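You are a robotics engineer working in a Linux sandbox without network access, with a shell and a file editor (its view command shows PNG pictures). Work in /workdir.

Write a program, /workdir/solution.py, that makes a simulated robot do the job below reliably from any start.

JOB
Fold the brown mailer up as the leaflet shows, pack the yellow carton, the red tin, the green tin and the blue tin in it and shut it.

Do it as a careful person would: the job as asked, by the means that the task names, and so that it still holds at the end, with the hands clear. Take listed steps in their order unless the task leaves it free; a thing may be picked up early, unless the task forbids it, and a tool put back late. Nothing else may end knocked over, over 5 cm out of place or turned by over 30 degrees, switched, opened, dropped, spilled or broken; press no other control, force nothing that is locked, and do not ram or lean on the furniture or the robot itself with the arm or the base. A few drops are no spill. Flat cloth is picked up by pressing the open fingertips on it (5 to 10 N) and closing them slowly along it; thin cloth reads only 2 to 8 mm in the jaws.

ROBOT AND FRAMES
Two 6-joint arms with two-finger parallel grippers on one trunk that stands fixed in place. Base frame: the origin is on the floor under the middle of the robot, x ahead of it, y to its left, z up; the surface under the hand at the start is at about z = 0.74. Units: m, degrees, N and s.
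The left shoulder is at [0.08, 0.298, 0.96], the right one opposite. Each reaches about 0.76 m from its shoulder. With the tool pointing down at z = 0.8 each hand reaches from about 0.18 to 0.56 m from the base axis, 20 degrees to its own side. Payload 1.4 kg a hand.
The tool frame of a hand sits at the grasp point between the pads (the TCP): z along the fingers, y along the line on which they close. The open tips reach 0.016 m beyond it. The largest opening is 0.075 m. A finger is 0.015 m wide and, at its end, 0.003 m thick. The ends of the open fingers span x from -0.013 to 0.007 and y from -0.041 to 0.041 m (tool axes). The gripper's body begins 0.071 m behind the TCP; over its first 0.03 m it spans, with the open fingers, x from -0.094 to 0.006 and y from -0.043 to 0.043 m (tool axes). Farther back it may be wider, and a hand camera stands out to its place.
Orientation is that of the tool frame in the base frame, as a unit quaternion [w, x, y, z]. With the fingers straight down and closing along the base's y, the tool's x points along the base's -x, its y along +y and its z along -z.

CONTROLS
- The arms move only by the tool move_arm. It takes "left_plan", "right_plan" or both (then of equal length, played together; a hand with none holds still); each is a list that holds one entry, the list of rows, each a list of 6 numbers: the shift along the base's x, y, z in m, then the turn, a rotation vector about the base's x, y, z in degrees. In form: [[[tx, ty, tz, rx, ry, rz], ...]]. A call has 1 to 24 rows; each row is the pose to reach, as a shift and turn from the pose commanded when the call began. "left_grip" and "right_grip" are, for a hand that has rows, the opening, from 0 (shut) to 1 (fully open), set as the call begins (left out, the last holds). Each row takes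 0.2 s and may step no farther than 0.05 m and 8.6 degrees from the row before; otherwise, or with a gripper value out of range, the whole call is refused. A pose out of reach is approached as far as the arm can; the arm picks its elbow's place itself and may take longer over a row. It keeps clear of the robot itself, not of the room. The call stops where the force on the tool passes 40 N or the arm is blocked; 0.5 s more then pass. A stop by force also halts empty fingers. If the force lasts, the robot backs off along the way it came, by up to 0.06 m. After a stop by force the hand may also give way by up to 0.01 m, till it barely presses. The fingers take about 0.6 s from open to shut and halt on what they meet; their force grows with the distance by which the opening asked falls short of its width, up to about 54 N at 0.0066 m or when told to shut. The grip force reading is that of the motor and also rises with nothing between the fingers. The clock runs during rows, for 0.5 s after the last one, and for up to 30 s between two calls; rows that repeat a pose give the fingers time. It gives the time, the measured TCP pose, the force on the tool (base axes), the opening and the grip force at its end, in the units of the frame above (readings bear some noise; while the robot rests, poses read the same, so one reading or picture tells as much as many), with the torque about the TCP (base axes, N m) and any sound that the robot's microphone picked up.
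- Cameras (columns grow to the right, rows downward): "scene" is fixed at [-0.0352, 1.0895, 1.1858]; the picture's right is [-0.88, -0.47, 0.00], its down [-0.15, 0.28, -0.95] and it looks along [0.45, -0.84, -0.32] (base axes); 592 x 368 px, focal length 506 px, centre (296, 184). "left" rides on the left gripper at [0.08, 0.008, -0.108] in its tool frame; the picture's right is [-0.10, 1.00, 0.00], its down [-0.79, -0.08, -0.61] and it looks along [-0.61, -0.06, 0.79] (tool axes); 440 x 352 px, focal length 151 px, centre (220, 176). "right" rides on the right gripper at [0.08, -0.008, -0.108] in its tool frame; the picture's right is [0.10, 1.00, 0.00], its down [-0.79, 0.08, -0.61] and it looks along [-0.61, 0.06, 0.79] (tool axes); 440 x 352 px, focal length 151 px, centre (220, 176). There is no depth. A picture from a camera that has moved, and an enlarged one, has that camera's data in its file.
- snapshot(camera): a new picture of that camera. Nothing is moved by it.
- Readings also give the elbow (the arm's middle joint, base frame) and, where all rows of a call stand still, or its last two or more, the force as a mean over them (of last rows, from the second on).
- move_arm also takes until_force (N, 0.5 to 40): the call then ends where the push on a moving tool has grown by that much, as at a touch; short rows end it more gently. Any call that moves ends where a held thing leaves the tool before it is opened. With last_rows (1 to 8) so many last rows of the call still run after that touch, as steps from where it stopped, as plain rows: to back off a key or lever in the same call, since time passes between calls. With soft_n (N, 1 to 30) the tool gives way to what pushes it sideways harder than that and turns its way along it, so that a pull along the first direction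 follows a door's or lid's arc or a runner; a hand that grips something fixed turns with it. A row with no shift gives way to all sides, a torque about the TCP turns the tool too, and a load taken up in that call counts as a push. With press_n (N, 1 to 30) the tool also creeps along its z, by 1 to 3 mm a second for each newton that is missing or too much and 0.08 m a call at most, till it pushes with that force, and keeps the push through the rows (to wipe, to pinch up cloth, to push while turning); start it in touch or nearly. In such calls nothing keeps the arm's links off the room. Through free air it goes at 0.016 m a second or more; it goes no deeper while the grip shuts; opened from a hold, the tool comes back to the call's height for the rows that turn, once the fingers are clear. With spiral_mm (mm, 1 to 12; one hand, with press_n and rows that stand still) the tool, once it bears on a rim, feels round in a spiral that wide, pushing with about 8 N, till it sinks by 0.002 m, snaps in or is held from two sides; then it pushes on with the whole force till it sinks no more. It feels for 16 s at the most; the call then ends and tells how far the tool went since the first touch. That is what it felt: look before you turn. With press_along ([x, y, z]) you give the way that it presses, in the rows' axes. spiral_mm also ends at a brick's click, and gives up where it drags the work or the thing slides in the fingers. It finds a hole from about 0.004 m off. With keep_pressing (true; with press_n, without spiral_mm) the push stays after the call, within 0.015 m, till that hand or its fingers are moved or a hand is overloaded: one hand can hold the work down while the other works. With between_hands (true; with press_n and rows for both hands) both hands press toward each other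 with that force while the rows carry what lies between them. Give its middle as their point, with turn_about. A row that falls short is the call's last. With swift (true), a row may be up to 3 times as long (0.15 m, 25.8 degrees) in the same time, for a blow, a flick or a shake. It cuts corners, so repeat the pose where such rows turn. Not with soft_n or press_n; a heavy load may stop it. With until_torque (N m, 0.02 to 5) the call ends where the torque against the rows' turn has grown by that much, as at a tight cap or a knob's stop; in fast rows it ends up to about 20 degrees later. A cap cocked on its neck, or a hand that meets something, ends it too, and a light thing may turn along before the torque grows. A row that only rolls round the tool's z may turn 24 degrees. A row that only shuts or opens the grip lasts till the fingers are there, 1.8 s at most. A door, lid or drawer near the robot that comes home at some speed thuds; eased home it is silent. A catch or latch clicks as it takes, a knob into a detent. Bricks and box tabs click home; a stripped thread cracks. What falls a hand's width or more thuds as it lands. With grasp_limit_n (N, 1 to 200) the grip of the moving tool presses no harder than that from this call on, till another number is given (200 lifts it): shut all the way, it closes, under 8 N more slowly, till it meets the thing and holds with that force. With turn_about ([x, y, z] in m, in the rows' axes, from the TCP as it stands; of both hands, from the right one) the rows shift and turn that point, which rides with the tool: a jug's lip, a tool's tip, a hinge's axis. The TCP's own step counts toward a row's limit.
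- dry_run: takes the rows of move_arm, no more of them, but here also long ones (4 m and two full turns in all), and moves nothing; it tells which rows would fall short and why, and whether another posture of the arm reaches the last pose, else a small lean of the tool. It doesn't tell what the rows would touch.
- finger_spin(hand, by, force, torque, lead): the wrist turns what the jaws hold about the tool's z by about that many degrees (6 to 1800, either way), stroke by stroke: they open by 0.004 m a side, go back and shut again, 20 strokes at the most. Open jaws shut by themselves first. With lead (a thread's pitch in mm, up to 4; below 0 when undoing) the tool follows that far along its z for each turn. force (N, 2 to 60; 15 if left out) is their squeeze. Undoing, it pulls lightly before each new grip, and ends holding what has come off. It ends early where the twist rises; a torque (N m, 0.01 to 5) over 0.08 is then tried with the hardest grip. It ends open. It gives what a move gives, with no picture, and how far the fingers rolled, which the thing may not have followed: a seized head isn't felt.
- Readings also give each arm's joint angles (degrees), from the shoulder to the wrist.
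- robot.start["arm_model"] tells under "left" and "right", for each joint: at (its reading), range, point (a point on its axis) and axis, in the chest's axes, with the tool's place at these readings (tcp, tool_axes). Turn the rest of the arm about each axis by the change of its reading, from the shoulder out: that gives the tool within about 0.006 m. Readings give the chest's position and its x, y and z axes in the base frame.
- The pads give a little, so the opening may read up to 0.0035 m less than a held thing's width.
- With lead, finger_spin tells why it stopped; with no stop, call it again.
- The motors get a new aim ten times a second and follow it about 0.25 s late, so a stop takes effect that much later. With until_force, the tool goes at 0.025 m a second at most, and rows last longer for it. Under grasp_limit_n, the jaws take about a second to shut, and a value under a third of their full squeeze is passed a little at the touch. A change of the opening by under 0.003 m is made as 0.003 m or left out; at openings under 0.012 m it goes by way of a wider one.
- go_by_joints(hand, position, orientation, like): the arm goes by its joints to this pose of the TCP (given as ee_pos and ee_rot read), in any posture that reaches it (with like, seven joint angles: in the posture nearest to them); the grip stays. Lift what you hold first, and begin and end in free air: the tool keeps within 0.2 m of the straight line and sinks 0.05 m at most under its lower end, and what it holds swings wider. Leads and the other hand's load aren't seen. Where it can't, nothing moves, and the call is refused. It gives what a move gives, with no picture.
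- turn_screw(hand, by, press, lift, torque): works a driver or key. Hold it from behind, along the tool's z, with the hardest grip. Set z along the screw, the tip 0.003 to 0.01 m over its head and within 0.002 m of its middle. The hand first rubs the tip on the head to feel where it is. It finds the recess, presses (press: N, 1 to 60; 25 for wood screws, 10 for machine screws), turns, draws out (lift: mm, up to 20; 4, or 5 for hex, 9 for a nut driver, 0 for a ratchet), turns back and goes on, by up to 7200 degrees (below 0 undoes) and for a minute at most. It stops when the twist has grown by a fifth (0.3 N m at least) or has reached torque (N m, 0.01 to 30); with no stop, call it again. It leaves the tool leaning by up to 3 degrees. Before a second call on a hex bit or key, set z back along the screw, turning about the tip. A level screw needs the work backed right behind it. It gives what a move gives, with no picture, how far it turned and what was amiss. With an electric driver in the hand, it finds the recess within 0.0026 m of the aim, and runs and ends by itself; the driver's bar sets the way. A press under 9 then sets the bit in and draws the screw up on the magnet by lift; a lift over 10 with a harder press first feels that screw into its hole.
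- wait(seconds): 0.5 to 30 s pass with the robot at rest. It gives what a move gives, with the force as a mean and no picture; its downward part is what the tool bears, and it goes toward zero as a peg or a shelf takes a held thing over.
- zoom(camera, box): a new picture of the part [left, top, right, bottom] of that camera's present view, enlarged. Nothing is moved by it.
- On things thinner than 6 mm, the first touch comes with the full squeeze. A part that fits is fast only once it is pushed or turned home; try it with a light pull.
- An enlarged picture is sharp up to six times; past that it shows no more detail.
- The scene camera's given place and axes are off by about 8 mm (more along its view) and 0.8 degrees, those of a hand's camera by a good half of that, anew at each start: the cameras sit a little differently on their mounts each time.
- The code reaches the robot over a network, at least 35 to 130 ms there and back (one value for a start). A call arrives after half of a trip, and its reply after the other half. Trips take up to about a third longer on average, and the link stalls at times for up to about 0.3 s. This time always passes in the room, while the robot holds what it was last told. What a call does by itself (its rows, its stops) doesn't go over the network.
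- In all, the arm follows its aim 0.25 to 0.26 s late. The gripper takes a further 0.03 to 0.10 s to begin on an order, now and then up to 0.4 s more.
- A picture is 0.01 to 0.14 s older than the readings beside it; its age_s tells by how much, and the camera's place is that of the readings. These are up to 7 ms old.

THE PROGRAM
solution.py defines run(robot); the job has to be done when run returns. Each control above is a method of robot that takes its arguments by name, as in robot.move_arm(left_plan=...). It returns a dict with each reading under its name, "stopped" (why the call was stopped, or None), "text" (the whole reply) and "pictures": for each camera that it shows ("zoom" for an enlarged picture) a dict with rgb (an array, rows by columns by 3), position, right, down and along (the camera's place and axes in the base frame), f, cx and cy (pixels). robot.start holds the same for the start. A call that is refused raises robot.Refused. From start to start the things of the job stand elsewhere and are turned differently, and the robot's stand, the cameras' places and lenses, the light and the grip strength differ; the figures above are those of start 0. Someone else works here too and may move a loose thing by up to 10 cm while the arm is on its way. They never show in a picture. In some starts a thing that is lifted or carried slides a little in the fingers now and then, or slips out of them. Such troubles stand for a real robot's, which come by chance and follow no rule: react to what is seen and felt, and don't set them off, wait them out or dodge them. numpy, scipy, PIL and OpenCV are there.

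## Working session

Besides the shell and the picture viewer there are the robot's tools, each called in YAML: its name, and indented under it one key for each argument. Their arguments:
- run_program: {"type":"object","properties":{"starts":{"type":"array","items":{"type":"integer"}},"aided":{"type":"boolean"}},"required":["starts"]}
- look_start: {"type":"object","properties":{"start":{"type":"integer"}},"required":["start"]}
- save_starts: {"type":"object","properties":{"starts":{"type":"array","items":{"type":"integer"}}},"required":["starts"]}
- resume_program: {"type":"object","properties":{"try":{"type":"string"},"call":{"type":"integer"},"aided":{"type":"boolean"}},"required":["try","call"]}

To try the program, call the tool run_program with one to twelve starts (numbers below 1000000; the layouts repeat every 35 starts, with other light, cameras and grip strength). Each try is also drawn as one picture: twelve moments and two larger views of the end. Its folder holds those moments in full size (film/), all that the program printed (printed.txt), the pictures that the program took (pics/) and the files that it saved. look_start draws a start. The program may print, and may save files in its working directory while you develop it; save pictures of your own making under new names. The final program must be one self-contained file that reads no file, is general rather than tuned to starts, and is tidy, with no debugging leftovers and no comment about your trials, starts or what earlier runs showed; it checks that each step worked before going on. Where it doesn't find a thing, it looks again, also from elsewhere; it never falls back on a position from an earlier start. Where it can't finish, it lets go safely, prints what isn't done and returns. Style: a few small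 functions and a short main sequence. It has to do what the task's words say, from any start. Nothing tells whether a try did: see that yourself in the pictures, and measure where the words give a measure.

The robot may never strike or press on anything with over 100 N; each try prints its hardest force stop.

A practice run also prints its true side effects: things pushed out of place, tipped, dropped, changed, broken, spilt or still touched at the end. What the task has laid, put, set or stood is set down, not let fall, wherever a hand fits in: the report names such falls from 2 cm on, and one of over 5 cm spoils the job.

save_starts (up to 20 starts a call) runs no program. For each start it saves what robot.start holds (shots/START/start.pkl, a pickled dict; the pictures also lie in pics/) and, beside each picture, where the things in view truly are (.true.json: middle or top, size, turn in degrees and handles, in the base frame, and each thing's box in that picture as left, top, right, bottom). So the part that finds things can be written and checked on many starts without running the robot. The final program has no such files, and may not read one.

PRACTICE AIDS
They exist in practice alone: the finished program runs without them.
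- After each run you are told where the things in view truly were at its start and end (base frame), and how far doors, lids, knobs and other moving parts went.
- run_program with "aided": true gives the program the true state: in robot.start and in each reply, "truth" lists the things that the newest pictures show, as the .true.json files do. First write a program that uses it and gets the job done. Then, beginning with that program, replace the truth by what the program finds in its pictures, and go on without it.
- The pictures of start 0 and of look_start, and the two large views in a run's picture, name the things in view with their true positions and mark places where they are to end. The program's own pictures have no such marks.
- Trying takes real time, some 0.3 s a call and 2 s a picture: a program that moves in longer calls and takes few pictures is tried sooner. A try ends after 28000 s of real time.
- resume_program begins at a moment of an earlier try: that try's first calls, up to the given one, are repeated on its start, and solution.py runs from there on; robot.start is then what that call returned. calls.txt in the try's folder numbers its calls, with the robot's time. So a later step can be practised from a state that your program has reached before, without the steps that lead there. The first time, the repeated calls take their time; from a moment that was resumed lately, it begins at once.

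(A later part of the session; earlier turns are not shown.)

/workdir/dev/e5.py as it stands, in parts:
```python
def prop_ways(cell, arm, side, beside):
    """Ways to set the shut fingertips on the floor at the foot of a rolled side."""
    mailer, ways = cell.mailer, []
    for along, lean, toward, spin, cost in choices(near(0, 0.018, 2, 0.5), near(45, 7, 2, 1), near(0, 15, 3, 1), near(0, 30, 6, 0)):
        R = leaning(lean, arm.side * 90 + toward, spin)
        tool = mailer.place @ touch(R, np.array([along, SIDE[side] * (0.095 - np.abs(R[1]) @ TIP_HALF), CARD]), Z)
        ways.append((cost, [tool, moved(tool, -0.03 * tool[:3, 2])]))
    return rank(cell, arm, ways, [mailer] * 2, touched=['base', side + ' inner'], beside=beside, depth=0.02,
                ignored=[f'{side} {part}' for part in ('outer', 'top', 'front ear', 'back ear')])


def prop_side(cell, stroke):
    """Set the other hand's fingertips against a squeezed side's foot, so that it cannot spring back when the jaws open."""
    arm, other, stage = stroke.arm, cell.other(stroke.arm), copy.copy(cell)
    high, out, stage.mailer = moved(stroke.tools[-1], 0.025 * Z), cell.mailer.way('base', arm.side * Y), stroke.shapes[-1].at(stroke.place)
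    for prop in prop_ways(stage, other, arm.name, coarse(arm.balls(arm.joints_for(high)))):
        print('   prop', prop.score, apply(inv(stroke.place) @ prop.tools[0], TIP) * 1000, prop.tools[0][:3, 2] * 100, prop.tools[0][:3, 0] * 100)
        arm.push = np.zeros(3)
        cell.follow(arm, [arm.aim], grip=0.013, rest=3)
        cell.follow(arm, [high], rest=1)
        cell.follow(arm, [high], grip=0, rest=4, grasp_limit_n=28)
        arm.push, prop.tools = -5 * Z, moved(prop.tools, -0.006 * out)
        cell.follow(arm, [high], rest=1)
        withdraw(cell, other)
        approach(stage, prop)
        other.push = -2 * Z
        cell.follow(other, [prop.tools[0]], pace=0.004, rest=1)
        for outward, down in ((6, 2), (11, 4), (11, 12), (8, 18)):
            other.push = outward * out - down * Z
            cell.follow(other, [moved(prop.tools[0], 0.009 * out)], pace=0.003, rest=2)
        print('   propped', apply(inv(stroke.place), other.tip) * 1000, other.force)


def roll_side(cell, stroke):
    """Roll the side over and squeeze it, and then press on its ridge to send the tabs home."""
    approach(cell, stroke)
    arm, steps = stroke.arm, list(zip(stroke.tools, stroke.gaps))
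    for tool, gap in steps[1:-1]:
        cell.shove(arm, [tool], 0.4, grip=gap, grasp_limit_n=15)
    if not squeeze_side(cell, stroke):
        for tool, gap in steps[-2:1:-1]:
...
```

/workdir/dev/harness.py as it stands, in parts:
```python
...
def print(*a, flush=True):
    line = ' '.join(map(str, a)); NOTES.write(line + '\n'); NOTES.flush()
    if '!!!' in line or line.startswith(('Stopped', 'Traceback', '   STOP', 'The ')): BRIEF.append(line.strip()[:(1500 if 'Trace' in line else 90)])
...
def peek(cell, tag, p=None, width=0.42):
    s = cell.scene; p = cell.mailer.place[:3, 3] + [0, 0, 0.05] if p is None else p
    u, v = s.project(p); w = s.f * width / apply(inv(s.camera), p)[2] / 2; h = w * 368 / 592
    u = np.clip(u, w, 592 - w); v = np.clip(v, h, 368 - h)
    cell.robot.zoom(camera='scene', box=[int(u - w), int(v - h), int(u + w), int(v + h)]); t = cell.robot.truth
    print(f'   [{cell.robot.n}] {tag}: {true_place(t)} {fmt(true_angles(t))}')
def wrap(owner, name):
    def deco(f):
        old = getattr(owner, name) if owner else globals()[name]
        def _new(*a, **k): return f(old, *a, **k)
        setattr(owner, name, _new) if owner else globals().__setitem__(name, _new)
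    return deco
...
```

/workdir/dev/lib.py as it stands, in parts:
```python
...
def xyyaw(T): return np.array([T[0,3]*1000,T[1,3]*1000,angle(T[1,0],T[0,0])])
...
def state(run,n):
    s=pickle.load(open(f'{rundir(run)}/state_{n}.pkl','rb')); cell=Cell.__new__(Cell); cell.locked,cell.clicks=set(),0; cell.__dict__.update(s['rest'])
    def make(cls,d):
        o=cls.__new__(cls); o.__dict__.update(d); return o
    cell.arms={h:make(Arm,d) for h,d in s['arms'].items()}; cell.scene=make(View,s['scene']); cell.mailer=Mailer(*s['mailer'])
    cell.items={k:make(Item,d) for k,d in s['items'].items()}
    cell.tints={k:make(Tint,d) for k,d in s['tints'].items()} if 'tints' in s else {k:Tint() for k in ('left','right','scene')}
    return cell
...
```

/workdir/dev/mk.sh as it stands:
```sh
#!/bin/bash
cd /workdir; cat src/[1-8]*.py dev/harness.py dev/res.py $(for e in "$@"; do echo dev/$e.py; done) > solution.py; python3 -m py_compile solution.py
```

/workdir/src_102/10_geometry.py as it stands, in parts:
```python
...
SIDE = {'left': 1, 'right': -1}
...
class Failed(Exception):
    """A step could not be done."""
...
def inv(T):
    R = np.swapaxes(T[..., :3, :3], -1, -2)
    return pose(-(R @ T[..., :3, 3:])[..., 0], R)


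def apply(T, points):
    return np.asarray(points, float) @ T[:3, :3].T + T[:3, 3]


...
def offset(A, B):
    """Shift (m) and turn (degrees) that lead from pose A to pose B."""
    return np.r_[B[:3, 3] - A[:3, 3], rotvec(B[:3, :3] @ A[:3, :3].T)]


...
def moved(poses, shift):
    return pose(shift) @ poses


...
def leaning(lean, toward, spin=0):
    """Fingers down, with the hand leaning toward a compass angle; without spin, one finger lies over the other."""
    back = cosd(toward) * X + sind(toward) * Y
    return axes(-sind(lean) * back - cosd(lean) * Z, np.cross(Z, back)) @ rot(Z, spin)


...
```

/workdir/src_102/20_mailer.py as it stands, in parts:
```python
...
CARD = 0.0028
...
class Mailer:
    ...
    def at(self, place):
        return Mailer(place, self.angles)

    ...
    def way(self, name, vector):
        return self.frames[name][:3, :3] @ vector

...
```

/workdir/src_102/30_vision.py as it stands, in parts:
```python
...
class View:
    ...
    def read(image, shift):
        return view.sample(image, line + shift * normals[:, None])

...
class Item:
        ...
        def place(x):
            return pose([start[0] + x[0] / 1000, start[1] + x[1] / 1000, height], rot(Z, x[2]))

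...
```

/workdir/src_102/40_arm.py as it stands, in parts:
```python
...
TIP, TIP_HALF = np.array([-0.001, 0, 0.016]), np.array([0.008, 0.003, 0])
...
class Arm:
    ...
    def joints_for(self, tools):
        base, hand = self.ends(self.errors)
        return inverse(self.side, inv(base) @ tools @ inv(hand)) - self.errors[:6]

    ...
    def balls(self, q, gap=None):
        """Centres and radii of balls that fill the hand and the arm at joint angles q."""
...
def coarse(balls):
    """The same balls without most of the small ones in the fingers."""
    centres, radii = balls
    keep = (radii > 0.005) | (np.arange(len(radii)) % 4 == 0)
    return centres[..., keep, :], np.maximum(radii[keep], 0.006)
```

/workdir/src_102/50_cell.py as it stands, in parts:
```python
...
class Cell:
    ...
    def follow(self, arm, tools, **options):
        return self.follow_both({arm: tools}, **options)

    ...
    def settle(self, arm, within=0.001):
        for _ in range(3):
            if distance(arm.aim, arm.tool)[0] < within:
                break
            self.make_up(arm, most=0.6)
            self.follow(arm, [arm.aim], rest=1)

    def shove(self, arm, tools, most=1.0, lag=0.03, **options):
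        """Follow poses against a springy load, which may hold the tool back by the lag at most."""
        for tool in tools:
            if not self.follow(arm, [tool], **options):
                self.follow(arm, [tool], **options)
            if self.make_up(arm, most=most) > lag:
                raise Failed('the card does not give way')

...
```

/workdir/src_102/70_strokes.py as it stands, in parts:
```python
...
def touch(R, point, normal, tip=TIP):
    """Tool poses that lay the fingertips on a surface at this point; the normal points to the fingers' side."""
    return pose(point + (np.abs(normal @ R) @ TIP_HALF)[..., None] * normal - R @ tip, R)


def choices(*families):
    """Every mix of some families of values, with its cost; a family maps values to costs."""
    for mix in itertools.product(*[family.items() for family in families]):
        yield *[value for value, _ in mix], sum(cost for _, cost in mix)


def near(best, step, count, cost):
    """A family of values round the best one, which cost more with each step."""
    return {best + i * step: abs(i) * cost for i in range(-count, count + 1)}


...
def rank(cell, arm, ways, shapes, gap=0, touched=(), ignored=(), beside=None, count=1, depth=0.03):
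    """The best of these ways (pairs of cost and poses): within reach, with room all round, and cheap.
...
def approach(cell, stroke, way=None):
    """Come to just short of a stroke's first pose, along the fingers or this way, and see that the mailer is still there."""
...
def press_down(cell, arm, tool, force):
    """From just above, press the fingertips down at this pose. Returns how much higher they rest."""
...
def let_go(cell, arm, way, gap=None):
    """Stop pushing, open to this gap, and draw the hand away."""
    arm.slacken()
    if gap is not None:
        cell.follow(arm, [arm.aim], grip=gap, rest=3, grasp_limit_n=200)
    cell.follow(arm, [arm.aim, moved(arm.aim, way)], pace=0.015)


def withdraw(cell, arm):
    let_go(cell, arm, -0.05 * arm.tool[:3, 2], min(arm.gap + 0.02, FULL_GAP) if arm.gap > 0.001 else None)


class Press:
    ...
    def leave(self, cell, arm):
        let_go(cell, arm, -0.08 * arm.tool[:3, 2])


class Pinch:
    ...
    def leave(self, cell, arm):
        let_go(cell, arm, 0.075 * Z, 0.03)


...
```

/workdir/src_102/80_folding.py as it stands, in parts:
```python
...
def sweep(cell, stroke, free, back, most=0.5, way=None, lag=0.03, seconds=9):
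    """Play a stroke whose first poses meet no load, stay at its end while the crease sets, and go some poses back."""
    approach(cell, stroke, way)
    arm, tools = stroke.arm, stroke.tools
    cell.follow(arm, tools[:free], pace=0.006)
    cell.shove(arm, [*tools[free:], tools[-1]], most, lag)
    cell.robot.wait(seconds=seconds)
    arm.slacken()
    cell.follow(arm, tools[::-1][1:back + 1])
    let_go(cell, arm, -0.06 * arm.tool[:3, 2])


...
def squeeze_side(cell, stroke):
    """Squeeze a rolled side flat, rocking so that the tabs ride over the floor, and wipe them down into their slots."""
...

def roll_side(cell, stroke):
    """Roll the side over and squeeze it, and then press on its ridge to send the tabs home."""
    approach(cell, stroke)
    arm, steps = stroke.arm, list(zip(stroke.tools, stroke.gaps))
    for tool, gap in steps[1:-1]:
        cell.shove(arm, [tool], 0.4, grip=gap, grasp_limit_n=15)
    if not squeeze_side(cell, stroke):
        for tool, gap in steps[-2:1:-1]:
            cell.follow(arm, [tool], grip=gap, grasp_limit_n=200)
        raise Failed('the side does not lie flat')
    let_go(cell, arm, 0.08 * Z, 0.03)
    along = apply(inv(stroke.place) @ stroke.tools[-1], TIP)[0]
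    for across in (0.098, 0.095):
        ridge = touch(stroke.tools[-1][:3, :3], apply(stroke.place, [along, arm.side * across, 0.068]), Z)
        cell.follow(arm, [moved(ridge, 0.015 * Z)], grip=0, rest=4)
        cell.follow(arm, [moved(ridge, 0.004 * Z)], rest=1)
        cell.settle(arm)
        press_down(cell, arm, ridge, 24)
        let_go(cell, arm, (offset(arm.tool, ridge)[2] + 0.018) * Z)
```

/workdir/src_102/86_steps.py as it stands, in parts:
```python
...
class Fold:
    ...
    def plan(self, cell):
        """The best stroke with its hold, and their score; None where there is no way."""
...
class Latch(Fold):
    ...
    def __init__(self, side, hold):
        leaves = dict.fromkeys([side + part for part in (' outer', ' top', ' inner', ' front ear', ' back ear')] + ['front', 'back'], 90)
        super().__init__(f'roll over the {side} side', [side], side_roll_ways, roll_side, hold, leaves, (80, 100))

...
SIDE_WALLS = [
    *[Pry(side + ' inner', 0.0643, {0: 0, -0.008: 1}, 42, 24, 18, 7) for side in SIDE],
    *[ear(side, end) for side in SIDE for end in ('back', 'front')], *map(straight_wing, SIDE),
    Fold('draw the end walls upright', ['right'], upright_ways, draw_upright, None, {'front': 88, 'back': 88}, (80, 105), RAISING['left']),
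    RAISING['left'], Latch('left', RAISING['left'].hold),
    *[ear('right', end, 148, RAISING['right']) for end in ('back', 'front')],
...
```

```bash
cd /workdir; python3 - <<'E'
p='src/80_folding.py'; s=open(p).read()
a=s.index("def roll_side(cell, stroke):")
s=s[:a]+'''def prop_ways(cell, arm, side, beside):
    """Ways to set the shut fingertips on the floor at the foot of a rolled side."""
    mailer, ways = cell.mailer, []
    for along, lean, toward, spin, cost in choices(near(0, 0.018, 2, 0.5), near(45, 7, 2, 1), near(0, 15, 3, 1), near(0, 30, 6, 0)):
        R = leaning(lean, arm.side * 90 + toward, spin)
        tool = mailer.place @ touch(R, np.array([along, SIDE[side] * (0.095 - np.abs(R[1]) @ TIP_HALF), CARD]), Z)
        ways.append((cost, [tool, moved(tool, -0.03 * tool[:3, 2])]))
    return rank(cell, arm, ways, [mailer] * 2, touched=['base', side + ' inner'], beside=beside, depth=0.02,
                ignored=[f'{side} {part}' for part in ('outer', 'top', 'front ear', 'back ear')])


def prop_side(cell, stroke, hold):
    """Let the other hand leave its hold and prop a squeezed side, so that the tabs stay over their slots. Tells whether it had room to."""
    arm, other, stage = stroke.arm, cell.other(stroke.arm), copy.copy(cell)
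    high, out, stage.mailer = moved(stroke.tools[-1], 0.025 * Z), cell.mailer.way('base', arm.side * Y), stroke.shapes[-1].at(stroke.place)
    props = prop_ways(stage, other, arm.name, coarse(arm.balls(arm.joints_for(high))))
    for prop in props:
        foot, prop.tools, arm.push = prop.tools[0], moved(prop.tools, -0.006 * out), np.zeros(3)
        cell.follow(arm, [arm.aim], grip=0.013, rest=3)
        cell.follow(arm, [high], rest=1)
        cell.follow(arm, [high], grip=0, rest=4, grasp_limit_n=28)
        arm.push = -5 * Z
        cell.follow(arm, [high], rest=1)
        hold.leave(cell, other)
        approach(stage, prop)
        for shift, outward, down in ((-0.006, 0, 2), (0.005, 6, 2), (0.005, 11, 4), (0.005, 11, 12), (0.005, 8, 18)):
            other.push = outward * out - down * Z
            cell.follow(other, [moved(foot, shift * out)], pace=0.003, rest=2)
    return bool(props)


def press_ridge(cell, stroke, across):
    arm, along = stroke.arm, apply(inv(stroke.place) @ stroke.tools[-1], TIP)[0]
    ridge = touch(stroke.tools[-1][:3, :3], apply(stroke.place, [along, arm.side * across, 0.068]), Z)
    cell.follow(arm, [moved(ridge, 0.015 * Z)], grip=0, rest=4)
    cell.follow(arm, [moved(ridge, 0.004 * Z)], rest=1)
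    cell.settle(arm)
    press_down(cell, arm, ridge, 24)
    let_go(cell, arm, (offset(arm.tool, ridge)[2] + 0.018) * Z)


def roll_side(cell, stroke, hold):
    """Roll the side over and squeeze it, and then press on its ridge to send the tabs home; after a failure, with a prop."""
    approach(cell, stroke)
    arm, steps = stroke.arm, list(zip(stroke.tools, stroke.gaps))
    for tool, gap in steps[1:-1]:
        cell.shove(arm, [tool], 0.4, grip=gap, grasp_limit_n=15)
    if not squeeze_side(cell, stroke):
        for tool, gap in steps[-2:1:-1]:
            cell.follow(arm, [tool], grip=gap, grasp_limit_n=200)
        raise Failed('the side does not lie flat')
    propped = cell.variety and cell.clicks < 2 and prop_side(cell, stroke, hold)
    let_go(cell, arm, 0.08 * Z, 0.03)
    for across in (0.098, 0.095, 0.099)[:3 if propped else 2]:
        press_ridge(cell, stroke, across)
    if propped:
        withdraw(cell, cell.other(arm))
'''
s=s.replace('''    arm, tools = stroke.arm, stroke.tools
    cell.follow(arm, tools[[0, 0, 1]], pace=0.006)
''','''    arm, tools = stroke.arm, stroke.tools
    arm.push = -min(1 + 1.5 * cell.variety, 8) * Z
    cell.follow(arm, tools[[0, 0, 1]], pace=0.006)
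''')
open(p,'w').write(s)
p='src/86_steps.py'; s=open(p).read()
s=s.replace("side_roll_ways, roll_side, hold, leaves, (80, 100))","side_roll_ways, partial(roll_side, hold=hold), hold, leaves, (80, 100))")
open(p,'w').write(s)
E
diff src_102/86_steps.py src/86_steps.py; cat > dev/feasD4.py <<'E'
exec(open('/workdir/dev/lib.py').read())
import time,re
for f in sorted(glob.glob('/workdir/runs/101_*/notes.txt')) + sorted(glob.glob('/workdir/runs/103_*/notes.txt')):
    run = f.split('/')[3]
    for n, side in re.findall(r'== (\d+) roll over the (\w+)', open(f).read())[:2]:
        cell = state(run, int(n)); arm = cell.arms[side]; other = cell.other(arm); cell.variety = 3
        fold = [f for f in SIDE_WALLS if f.what == f'roll over the {side} side'][0]
        _, stroke, hold = fold.plan(cell); stage = copy.copy(cell); stage.mailer = stroke.shapes[-1]; stage.variety = 0
        out = []
        for rise in (0.025, 0.032):
            high = moved(stroke.tools[-1], rise * Z)
            s = prop_ways(stage, other, side, coarse(arm.balls(arm.joints_for(high))))
            out.append('%.1f %s' % (s[0].score, stage.mailer.place[:3, :3].T @ s[0].tools[0][:3, 2]) if s else 'none')
        print(run, side, xyyaw(cell.mailer.place), 'own z', stage.mailer.place[:3, :3].T @ stroke.tools[-1][:3, 2], *out)
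E
python3 dev/feasD4.py; cat src/75_goods.py src/85_closing.py
```

```text
85c85
<         super().__init__(f'roll over the {side} side', [side], side_roll_ways, roll_side, hold, leaves, (80, 100))
---
>         super().__init__(f'roll over the {side} side', [side], side_roll_ways, partial(roll_side, hold=hold), hold, leaves, (80, 100))
101_start105 left [394.32 -70.61   0.14] own z [ 0.24 -0.   -0.97] -0.5 [ 0.35  0.61 -0.71] 0.7 [ 0.35  0.61 -0.71]
101_start105 right [391.83 -69.72  -0.59] own z [ 0.36 -0.   -0.93] -3.9 [ 0.43 -0.74 -0.52] 0.1 [ 0.18 -0.68 -0.71]
101_start43 left [391.83 -71.34   0.3 ] own z [ 0.36  0.   -0.93] -1.9 [ 0.2   0.76 -0.62] 0.9 [ 0.18  0.68 -0.71]
101_start43 right [392.77 -70.79   0.18] own z [ 0.24  0.   -0.97] -2.4 [ 0.2  -0.76 -0.62] 0.3 [ 0.18 -0.68 -0.71]
101_start44 left [398.97 -77.73  -0.25] own z [ 0.36 -0.   -0.93] -1.9 [ 0.2   0.76 -0.62] 0.9 [ 0.18  0.68 -0.71]
101_start44 right [397.42 -77.87  -0.66] own z [ 0.24 -0.   -0.97] -0.0 [ 0.35 -0.61 -0.71] 1.6 [ 0.35 -0.61 -0.71]
101_start45 left [396.31 -72.14  -0.86] own z [ 0.36  0.   -0.93] -1.9 [ 0.2   0.76 -0.62] 0.6 [ 0.2   0.76 -0.62]
101_start45 right [384.12 -74.31  -2.58] own z [ 0.24  0.   -0.97] -2.4 [ 0.2  -0.76 -0.62] 0.3 [ 0.18 -0.68 -0.71]
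101_start46 left [399.11 -70.16   3.12] own z [ 0.36 -0.   -0.93] -1.9 [ 0.2   0.76 -0.62] 0.9 [ 0.18  0.68 -0.71]
101_start46 right [396.13 -69.14   2.63] own z [ 0.24 -0.   -0.97] -2.4 [ 0.2  -0.76 -0.62] 0.3 [ 0.18 -0.68 -0.71]
101_start47 left [383.39 -73.13  -1.62] own z [ 0.24 -0.   -0.97] -0.5 [ 0.35  0.61 -0.71] 0.7 [ 0.35  0.61 -0.71]
101_start47 right [382.91 -72.09  -1.77] own z [ 0.24 -0.   -0.97] -0.0 [ 0.35 -0.61 -0.71] 1.6 [ 0.35 -0.61 -0.71]
101_start48 left [392.65 -72.08   0.51] own z [ 0.36  0.   -0.93] -1.9 [ 0.2   0.76 -0.62] 0.6 [ 0.2   0.76 -0.62]
101_start48 right [385.78 -72.4   -0.63] own z [ 0.24  0.   -0.97] -0.0 [ 0.35 -0.61 -0.71] 1.6 [ 0.35 -0.61 -0.71]
101_start49 left [389.65 -78.    -0.61] own z [ 0.24  0.   -0.97] -0.5 [ 0.35  0.61 -0.71] 0.7 [ 0.35  0.61 -0.71]
101_start49 right [381.7  -78.96  -1.39] own z [ 0.36  0.   -0.93] -3.9 [ 0.43 -0.74 -0.52] 0.1 [ 0.18 -0.68 -0.71]
101_start50 left [396.53 -74.67  -0.39] own z [ 0.24 -0.   -0.97] -0.5 [ 0.35  0.61 -0.71] 0.7 [ 0.35  0.61 -0.71]
101_start50 right [391.74 -72.3   -1.12] own z [ 0.36 -0.   -0.93] -3.9 [ 0.43 -0.74 -0.52] 0.1 [ 0.18 -0.68 -0.71]
101_start52 left [392.05 -70.69  -0.01] own z [ 0.24 -0.   -0.97] -0.5 [ 0.35  0.61 -0.71] 0.7 [ 0.35  0.61 -0.71]
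101_start52 right [387.54 -69.26  -1.03] own z [ 0.47 -0.   -0.88] -0.7 [ 0.18 -0.68 -0.71] 1.2 [ 0.2  -0.76 -0.62]
101_start53 left [390.34 -71.13  -0.43] own z [ 0.36 -0.   -0.93] -0.5 [ 0.18  0.68 -0.71] 1.9 [ 0.18  0.68 -0.71]
101_start53 right [385.26 -69.17  -1.32] own z [ 0.36 -0.   -0.93] -3.9 [ 0.43 -0.74 -0.52] 0.1 [ 0.18 -0.68 -0.71]
101_start54 left [394.13 -70.2    1.11] own z [ 0.36 -0.   -0.93] -0.5 [ 0.35  0.61 -0.71] 1.1 [ 0.18  0.68 -0.71]
101_start54 right [392.54 -65.35   1.27] own z [ 0.36 -0.   -0.93] -0.0 [ 0.   -0.71 -0.71] 0.1 [ 0.18 -0.68 -0.71]
103_start26 left [ 396.2  -184.45   -2.6 ] own z [ 0.36  0.   -0.93] -0.5 [ 0.18  0.68 -0.71] 1.3 [ 0.18  0.68 -0.71]
103_start26 right [385.21 -74.44   0.33] own z [ 0.24  0.   -0.97] -0.0 [ 0.35 -0.61 -0.71] 1.6 [ 0.35 -0.61 -0.71]
103_start28 left [ 390.51 -110.18    0.15] own z [ 0.24  0.   -0.97] -0.5 [ 0.35  0.61 -0.71] 1.0 [ 0.39  0.68 -0.62]
103_start28 right [ 383.37 -111.68   -1.23] own z [ 0.47  0.   -0.88] -0.7 [ 0.18 -0.68 -0.71] 1.2 [ 0.2  -0.76 -0.62]
103_start63 left [ 392.58 -107.23    0.41] own z [ 0.24  0.   -0.97] -0.5 [ 0.35  0.61 -0.71] 1.0 [ 0.39  0.68 -0.62]
103_start63 right [ 390.14 -106.12   -0.04] own z [ 0.36  0.   -0.93] -3.9 [ 0.43 -0.74 -0.52] 0.1 [ 0.18 -0.68 -0.71]


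# ---------------------------------------------------------------- moving the goods

PAD = np.array([-0.001, 0, 0.008])
LOOKOUTS = np.array([(0.4, 0.33, 0), (0.36, 0.55, 0), (0.55, 0.25, 0), (0.3, 0.1, 0)]) + TABLE * Z
PACKED = {'yellow carton': (-0.008, -0.058), 'red tin': (0.02, 0.025), 'green tin': (-0.027, 0.055), 'blue tin': (-0.027, -0.004)}


def ring(middle, radius):
    return middle + radius * np.c_[COMPASS, np.zeros(len(COMPASS))]


def locate(cell, names, first=None):
    """Find items in a hand's picture; failing that, look from other places."""
    arms, missing = sorted(cell.arms.values(), key=lambda arm: arm is not first), list(names)
    for arm, lookout in [(arm, None) for arm in arms] + [(arm, at) for at in LOOKOUTS for arm in arms]:
        if lookout is not None:
            cell.park(cell.other(arm))
            cell.look_at(arm, ring(lookout * [1, arm.side, 1], 0.2), lookout * [0.7, arm.side, 1] + 0.36 * Z)
        view = cell.view(arm)
        missing = [name for name in missing if not cell.spot(arm, view, name)]
        if lookout is not None or arm is arms[-1]:
            missing = [name for name in missing if not look_closer(cell, view, name)]
        if not missing:
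            return
    raise Failed(f'the {missing[0]} is nowhere to be seen')


def look_closer(cell, view, name):
    """Look from close by, past the robot's plate, at an item that half shows in this view. Tells whether it is there."""
    item, miss = find_item(view, name)
    if miss > 0.025:
        return False
    foot = item.place[:3, 3]
    arm = cell.arms['left' if foot[1] > 0 else 'right']
    cell.park(cell.other(arm))
    cell.look_at(arm, ring(foot, 0.05), foot + [0.6 * (0.42 - foot[0]), 0, 0.19])
    return cell.spot(arm, cell.view(arm), name)


def grasp_ways(cell, arm, item, hold, places, gap, rolls, start=None):
    """The best way down to the item at one of these places (pairs of cost and pose), however it may be turned there."""
    spins, ways = pose(R=[rot(Z, spin) for spin in range(0, 360, 15 if item.round else 180)]), []
    for roll, (cost, place) in itertools.product(rolls, places):
        tools = place @ spins @ turn_about(-np.sign(roll) * item.size[1] / 2 * Y, X, roll) @ hold
        swings = np.abs(arm.joints_for(tools) - arm.joints_for(tools if start is None else start)).max(1)
        ways += [(cost + abs(roll) / 4 + max(swing - 60, 0) / 60, [moved(tool, rise * Z) for rise in (0.075, 0.04, 0)])
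                 for tool, swing in zip(tools, swings)]
    return rank(cell, arm, ways, [cell.mailer] * 3, gap, ignored=flat_panels([cell.mailer]), beside=cell.other(arm).parked_balls())


def plan_move(cell, name, targets):
    """The strokes that take an item and that put it at one of the targets; both None where there is no way."""
    item, plans = cell.items.pop(name), []
    for pitch, cost in {0: 0, -12: 0.2, -24: 0.5, -33: 1, -42: 1.5, 12: 1, 24: 2}.items():
        R = rot(Y, pitch) @ DOWN
        hold = pose((0.014 + abs(pitch) / 18000) * Z - R @ PAD, R)
        for arm in cell.arms.values():
            if not plans or max(plan[0] for plan in plans) < 23.5 - cost:
                plans += [(take.score + put.score - cost, take, put)
                          for take in grasp_ways(cell, arm, item, hold, [(0, item.place)], item.size[1] + 0.02, (0, -10, 10))
                          for put in grasp_ways(cell, arm, item, hold, targets, item.size[1], (0, -7, 7, -14, 14), take.tools[0])]
    cell.items[name] = item
    return max(plans, key=lambda plan: plan[0], default=[None] * 3)[1:]


def nudge_ways(cell, name):
    """Ways to slide an item toward the middle of a hand's reach, with the shut fingertips on its top."""
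    item, strokes = cell.items.pop(name), []
    foot, shifts = item.place[:3, 3], ring(0, 0.06)[::2]
    room = [other.distance(foot + shifts) for other in cell.items.values()] + [cell.mailer.clearance(foot + shifts), cell.room_at(foot + shifts)]
    turns = [(leaning(lean, toward, spin), cost) for lean, toward, spin, cost in choices(near(30, 15, 2, 0.3), near(0, 45, 4, 0), near(0, 45, 4, 0))]
    for arm in cell.arms.values():
        costs = 100 * np.linalg.norm((foot + shifts - [0.38, 0.3 * arm.side, TABLE]) * [1, 0.3, 1], axis=1) + 200 * np.maximum(0.045 - np.min(room, 0), 0)
        ways = [(costs[i] + cost, moved(touch(R, foot + item.size * Z + shifts[i] / 6, Z), [0.01 * Z - 0.03 * R[:, 2], 0 * Z, shifts[i], shifts[i] + 0.03 * Z]))
                for i in np.argsort(costs)[:5] for R, cost in turns]
        strokes += rank(cell, arm, ways, [cell.mailer] * 4, beside=cell.other(arm).parked_balls())
    cell.items[name] = item
    return strokes


def hover(cell, name, arm, tools, gap):
    """Come over an item through these poses, and find it anew. Tells whether it still lies about where it did."""
    planned = cell.items[name].place
    for first in (True, False):
        cell.park(cell.other(arm))
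        cell.travel(arm, tools[0], gap)
        cell.follow(arm, tools[-1:], pace=0.012, rest=1)
        if first:
            locate(cell, [name], arm)
        if not within(planned, cell.items[name].place, 0.012, 181):
            return False
        if within(arm.tool, tools[-1], 0.02, 10) and within(cell.other(arm).tool, cell.other(arm).parked, 0.02, 5):
            break
    return True


def nudge(cell, name):
    """Slide an item that no grasp reaches to a better place."""
    stroke, planned = max(nudge_ways(cell, name), key=lambda way: way.score, default=None), cell.items[name].place
    if stroke is None:
        raise Failed(f'the {name} is out of reach')
    if hover(cell, name, stroke.arm, stroke.tools[:1], 0):
        arm, tools = stroke.arm, moved(stroke.tools, offset(planned, cell.items[name].place)[:3])
        cell.follow(arm, [moved(tools[1], 0.008 * Z)], rest=1)
        cell.settle(arm)
        arm.push = -5 * Z
        cell.follow(arm, tools[1:2], pace=0.004, rest=1)
        cell.follow(arm, tools[2:3], pace=0.005, rest=1)
        let_go(cell, arm, 0.03 * Z)
        locate(cell, [name], arm)


def lower(cell, arm, tool):
    """Come straight down to a pose. Tells whether the hand got there."""
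    try:
        cell.follow(arm, [moved(tool, 0.026 * Z)], pace=0.012, rest=1)
        cell.settle(arm)
        if not cell.follow(arm, [moved(tool, 0.006 * Z)], pace=0.006, rest=1) or distance(arm.tool, arm.aim)[0] > 0.007:
            return False
        cell.make_up(arm, most=0.5)
        return cell.follow(arm, [tool], pace=0.004, rest=1)
    except Failed:
        return False


def take_item(cell, name, targets):
    """Grasp an item where it now lies and lift it. Returns the stroke that puts it down, or None if that failed."""
    take, put = plan_move(cell, name, targets)
    if take is None:
        return nudge(cell, name)
    arm, planned = take.arm, cell.items[name]
    stayed, item = hover(cell, name, arm, take.tools[:2], planned.size[1] + 0.022), cell.items[name]
    turn = 0 if item.round else (offset(planned.place, item.place)[5] + 90) % 180 - 90
    if not stayed or abs(turn) > 10:
        return None
    tool = pose(item.place[:3, 3], rot(Z, turn)) @ moved(take.tools[2], -planned.place[:3, 3])
    cell.follow(arm, [moved(tool, 0.04 * Z)])
    if lower(cell, arm, tool):
        cell.follow(arm, [tool], grip=0, rest=5, grasp_limit_n=20)
        if holds(arm, item):
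            del cell.items[name]
            arm.load = np.array([[*apply(inv(tool) @ item.place, item.size * [x, 0, 0.5]), 0.022] for x in (-0.25, 0.25)])
            cell.follow(arm, [moved(tool, 0.06 * Z)], pace=0.012)
            return put
    release(cell, arm, item)
    return None


def holds(arm, item):
    return abs(arm.gap - item.size[1] + 0.001) < 0.004


def release(cell, arm, item):
    cell.follow(arm, [arm.aim], grip=item.size[1] + 0.007, rest=3, grasp_limit_n=200)
    arm.load = np.zeros((0, 4))
    cell.follow(arm, [moved(arm.aim, 0.075 * Z)], pace=0.012)


def set_down(cell, put, item):
    """Carry an item to its place for as long as it stays in the jaws, let go, and see where it lies."""
    arm = put.arm
    if holds(arm, item):
        cell.travel(arm, put.tools[0])
    if holds(arm, item):
        lower(cell, arm, moved(put.tools[2], -0.001 * Z))
    spot = np.r_[apply(arm.aim, PAD)[:2], TABLE + 0.016]
    release(cell, arm, item)
    cell.look_at(arm, ring(spot, 0.036), spot + [-0.04, 0, 0.228])
    locate(cell, [item.name], arm)


def back_off(cell):
    """Set down what a hand holds, and take the hands back from whatever they are at."""
    for arm in cell.arms.values():
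        if len(arm.load):
            lower(cell, arm, moved(arm.tool, (TABLE + 0.008 - arm.tip[2]) * Z))
            arm.load = np.zeros((0, 4))
        if cell.gaps(arm, arm.q[None])[0] < 0.02:
            withdraw(cell, arm)


def move_item(cell, name, targets, arrived):
    """Bring an item to one of the targets, till it is seen at a point that counts as arrived."""
    for _ in range(8):
        item = cell.items[name]
        try:
            put = take_item(cell, name, targets)
            if put is None:
                continue
            set_down(cell, put, item)
        except Failed:
            back_off(cell)
            locate(cell, [name])
        if arrived(cell.items[name].place[:3, 3]):
            return
    raise Failed(f'the {name} could not be put in its place')


def clear_away(cell, shapes):
    """Set aside the goods that the mailer would meet as it goes through these shapes. Tells whether there were any."""
    def in_the_way(points, margin):
        room = np.array([shape.clearance(points) for shape in shapes])
        return (room.min(0) < np.minimum(room[0] - 0.004, margin - 0.02)) | (room[-1] < margin)

    names = [name for name, item in cell.items.items() if in_the_way(item.place[:3, 3], 0.08)]
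    for name in names:
        spots = np.array([(x, y, TABLE) for x in np.arange(0.26, 0.52, 0.04) for y in np.arange(-0.64, 0.62, 0.04)])
        room = [cell.items[other].distance(spots) for other in cell.items.keys() - {name}] + [shapes[0].clearance(spots), cell.room_at(spots)]
        spots = spots[cell.borne(spots, 0.05) & (np.min(room, 0) > 0.07) & ~in_the_way(spots, 0.1) & (np.abs(spots[:, 1] + 0.08) > 0.41)]
        costs = 10 * np.linalg.norm(spots - cell.items[name].place[:3, 3], axis=1) + 10 * np.abs(spots[:, 0] - 0.36)
        move_item(cell, name, [(costs[i] - costs.min(), on_table(*spots[i, :2], yaw)) for i in np.argsort(costs)[:4]
                               for yaw in ((0,) if cell.items[name].round else (0, 45, 90, 135))], lambda point: not in_the_way(point, 0.08))
    return bool(names)


def inside(mailer, point):
    return PANELS['base'].beyond(apply(inv(mailer.place), point)) < -0.015


def spots_inside(cell, name):
    """Free places for an item in the box, as near as may be to the one that leaves room for the others."""
    steps, (length, width, _) = np.arange(-40, 41) * 0.003, GOODS[name]
    spots = np.array(sorted(itertools.product(steps, steps, [CARD]), key=np.linalg.norm)) + [*PACKED[name], 0]
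    ends = spots + np.array([1, -1])[:, None, None] * (length - width) / 2 * X
    room = [other.distance(apply(cell.mailer.place, ends)) for other in cell.items.values() if other.name != name]
    spots = spots[((np.min(room, 0) > width / 2 + 0.002) & (np.abs(ends) < [0.034, 0.062, 1]).all(-1)).all(0)][:30:6]
    if not len(spots):
        raise Failed(f'there is no room in the box for the {name}')
    return [(1200 * np.linalg.norm(spot - spots[0]), cell.mailer.place @ pose(spot)) for spot in spots]


def not_packed(cell):
    """The goods that neither hand sees in the box."""
    missing, middle = list(GOODS), cell.mailer.place[:3, 3]
    for arm in sorted(cell.arms.values(), key=lambda arm: np.linalg.norm(arm.tip - middle)):
        if missing:
            cell.park(cell.other(arm))
            cell.look_at(arm, ring(middle, 0.06), middle + [-0.03, 0.03 * arm.side, 0.25])
            view = cell.view(arm)
            found = {name: find_item(view, name) for name in missing}
            missing = [name for name, (item, miss) in found.items() if miss > 0.025 or not inside(cell.mailer, item.place[:3, 3])]
    return missing


# ---------------------------------------------------------------- shutting

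def astride(R, point, toward, gap):
    """The pose with the tip of one pad at a point, and the other pad a gap away on this side of it."""
    return pose(point - R @ (TIP - np.sign(R[:, 1] @ toward) * gap / 2 * Y), R)


def wing_ways(cell, arm, bend=154, radius=0.037):
    """Ways to push a wing round with one finger, and to squeeze it toward the lid, which the other finger backs.

    At first the lid gives way under the push, and the finger has to go that much farther.
    """
    mailer, name = cell.mailer, arm.name + ' wing'
    rest, back = mailer.angles[name], -mailer.way('lid', Z)
    bends = np.r_[rest - 14, np.linspace(rest, 90, 4), 110, 128, 144, bend]
    shapes = [mailer.folded({name: max(a, rest)}) for a in bends]
    gives = np.interp(bends, [rest, rest + 30, 60, 100], [0, 0.01, 0.012, 0])
    points = [mailer.folded({name: a}).point(name, -0.02, radius, -CARD / 2 - 0.003 * (a < 70)) - give * back for a, give in zip(bends, gives)]
    gaps = [0.05 if a <= 90 else (mailer.point('lid', 0, 0, -CARD / 2) - point) @ back + max(130 - a, 0) / 4000 for a, point in zip(bends, points)]
    ways = []
    for lean, toward, spin, cost in choices(near(65, 10, 2, 0.7), {90: 0, 82: 1.5, 98: 1.5, 74: 5}, {90: 0, -90: 0}):
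        R = mailer.place[:3, :3] @ leaning(lean, arm.side * toward, spin)
        ways.append((cost, [astride(R, point, back, gap) for point, gap in zip(points, gaps)]))
    return rank(cell, arm, ways, shapes, gaps, [name, 'lid'], count=3, depth=0.075)


def squeeze_flap(cell, stroke, back):
    """Play a stroke that ends in a squeeze, stay there while the crease sets, and go some poses back."""
    approach(cell, stroke)
    arm, steps = stroke.arm, list(zip(stroke.tools, stroke.gaps))
    for tool, gap in steps[1:] + steps[-1:]:
        cell.shove(arm, [tool], 0.6, grip=gap, pace=0.005, rest=1)
    cell.robot.wait(seconds=8)
    for tool, gap in steps[::-1][1:back + 1]:
        cell.follow(arm, [tool], grip=gap)
    let_go(cell, arm, -0.04 * arm.tool[:3, 2])


def wedge(mailer, steps):
    """The shapes with lid and tuck as they are and then at these angles, the front fingertip's places, and the ways to the rear one."""
    lid, tuck = mailer.angles['lid'], mailer.angles['tuck']
    steps = [(lid, tuck), (lid, tuck), (max(lid, 18), tuck + 8)] + [(max(a, lid), b) for a, b in steps]
    shapes = [mailer.folded({'lid': a, 'tuck': b}) for a, b in steps]
    on_tuck, on_lid = (np.array([shape.point(name, 0, out, -CARD / 2) for shape in shapes]) for name, out in (('tuck', 0.04), ('lid', 0.085)))
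    chords = on_lid - on_tuck
    chords[:2] = chords[2] + 0.004 * unit(chords[2])
    return shapes, on_tuck, chords


def rank_wedge(cell, arm, shapes, on_tuck, chords, alongs, leans, depth):
    crease, gaps, ways = cell.mailer.way('lid', Y), np.linalg.norm(chords, axis=1), []
    for along, lean, spin, cost in choices(alongs, leans, {1: 0, -1: 0}):
        path = []
        for point, across, gap in zip(on_tuck, unit(chords), gaps):
            z = rot(across, -arm.side * lean) @ np.cross(crease, across)
            path.append(astride(axes(z, np.cross(spin * across, z)), point + arm.side * along * crease, across, gap))
        ways.append((cost, [moved(path[0], 0.02 * unit(np.cross(chords[0], crease)))] + path[1:]))
    return rank(cell, arm, ways, shapes, gaps, ['lid', 'tuck', 'front', arm.name + ' wing'], count=3, depth=depth)


def crimp_ways(cell, arm):
    """Ways to take lid and tuck between the jaws and to squeeze them together, so that the tuck stays square by itself."""
    steps = [(20, 88), (20, 105), (16, 122), (12, 138)]
    return rank_wedge(cell, arm, *wedge(cell.mailer, steps), near(0.05, 0.012, 1, 1), near(60, 6, 4, 0.5), 0.075)


def shut_ways(cell, arm):
    """Ways to take lid and tuck between the jaws, to squeeze the tuck in, and to bring the lid down with the rear finger."""
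    steps = [(20, 108), (40, 108), (60, 108), (71, 106), (73, 100), (77, 97), (84, 93), (89, 90)]
    shapes, on_tuck, chords = wedge(cell.mailer, steps)
    loose = [gap * cell.mailer.way('base', [cosd(slope), 0, sind(slope)]) for gap, slope in ((0.05, 16), (0.052, 0), (0.056, -6), (0.056, -8))]
    on_tuck[-4:], chords[-4:] = on_tuck[-4:] + chords[-4:] - loose, loose
    first = -3 if cell.mailer.angles['lid'] > 70 else 0
    return rank_wedge(cell, arm, shapes[first:], on_tuck[first:], chords[first:], near(0, 0.02, 2, 1), near(0, 12, 3, 1), 0.02)


def shut_lid(cell, stroke):
    approach(cell, stroke)
    arm, tools = stroke.arm, stroke.tools
    for tool, gap in zip(tools[1:], stroke.gaps[1:]):
        cell.shove(arm, [tool], 0.6, grip=gap, pace=0.005, rest=1)
    rear = np.sign(tools[-1][:3, 1] @ cell.mailer.way('base', X)) * Y
    arm.lead, arm.push, arm.push_at = arm.lead / 2, -10 * Z, TIP + arm.gap / 2 * rear
    cell.follow(arm, tools[-1:], rest=2)
    cell.robot.wait(seconds=30)
    let_go(cell, arm, 0.06 * Z)
```

```bash
cd /workdir; python3 - <<'E'
p='src/80_folding.py'; s=open(p).read()
old=s[s.index("    arm, other, stage = stroke.arm, cell.other(stroke.arm), copy.copy(cell)"):s.index("    for prop in props:")]
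s=s.replace(old,'''    arm, other, seen = stroke.arm, cell.other(stroke.arm), cell.mailer
    high, out, cell.mailer = moved(stroke.tools[-1], 0.03 * Z), seen.way('base', arm.side * Y), stroke.shapes[-1].at(stroke.place)
    props = prop_ways(cell, other, arm.name, coarse(arm.balls(arm.joints_for(high))))
''')
s=s.replace("        approach(stage, prop)\n","        approach(cell, prop)\n").replace("    return bool(props)\n","    cell.mailer = seen\n    return bool(props)\n")
open(p,'w').write(s)
E
sed -n '/^def prop_side/,/^def press_ridge/p' src/80_folding.py; cat dev/full.py; cat > dev/fp.py <<'E'
@wrap(Latch, 'do')
def _(old, self, cell, s, h):
    cell.variety = cell.variety or 1e-9
    return old(self, cell, s, h)
@wrap(None, 'prop_side')
def _(old, cell, stroke, hold):
    n = cell.robot.n; r = old(cell, stroke, hold); peek(cell, 'propped'); print('   !!! prop', stroke.arm.name, r, n, cell.robot.n, 'clicks', cell.clicks); return r
@wrap(None, 'press_ridge')
def _(old, cell, stroke, across):
    old(cell, stroke, across); peek(cell, f'ridge {across} clicks {cell.clicks}')
E
dev/mk.sh full fp
```

```text
def prop_side(cell, stroke, hold):
    """Let the other hand leave its hold and prop a squeezed side, so that the tabs stay over their slots. Tells whether it had room to."""
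    arm, other, seen = stroke.arm, cell.other(stroke.arm), cell.mailer
    high, out, cell.mailer = moved(stroke.tools[-1], 0.03 * Z), seen.way('base', arm.side * Y), stroke.shapes[-1].at(stroke.place)
    props = prop_ways(cell, other, arm.name, coarse(arm.balls(arm.joints_for(high))))
    for prop in props:
        foot, prop.tools, arm.push = prop.tools[0], moved(prop.tools, -0.006 * out), np.zeros(3)
        cell.follow(arm, [arm.aim], grip=0.013, rest=3)
        cell.follow(arm, [high], rest=1)
        cell.follow(arm, [high], grip=0, rest=4, grasp_limit_n=28)
        arm.push = -5 * Z
        cell.follow(arm, [high], rest=1)
        hold.leave(cell, other)
        approach(cell, prop)
        for shift, outward, down in ((-0.006, 0, 2), (0.005, 6, 2), (0.005, 11, 4), (0.005, 11, 12), (0.005, 8, 18)):
            other.push = outward * out - down * Z
            cell.follow(other, [moved(foot, shift * out)], pace=0.003, rest=2)
    cell.mailer = seen
    return bool(props)


def press_ridge(cell, stroke, across):
def experiment(spy):
    main(spy)
```

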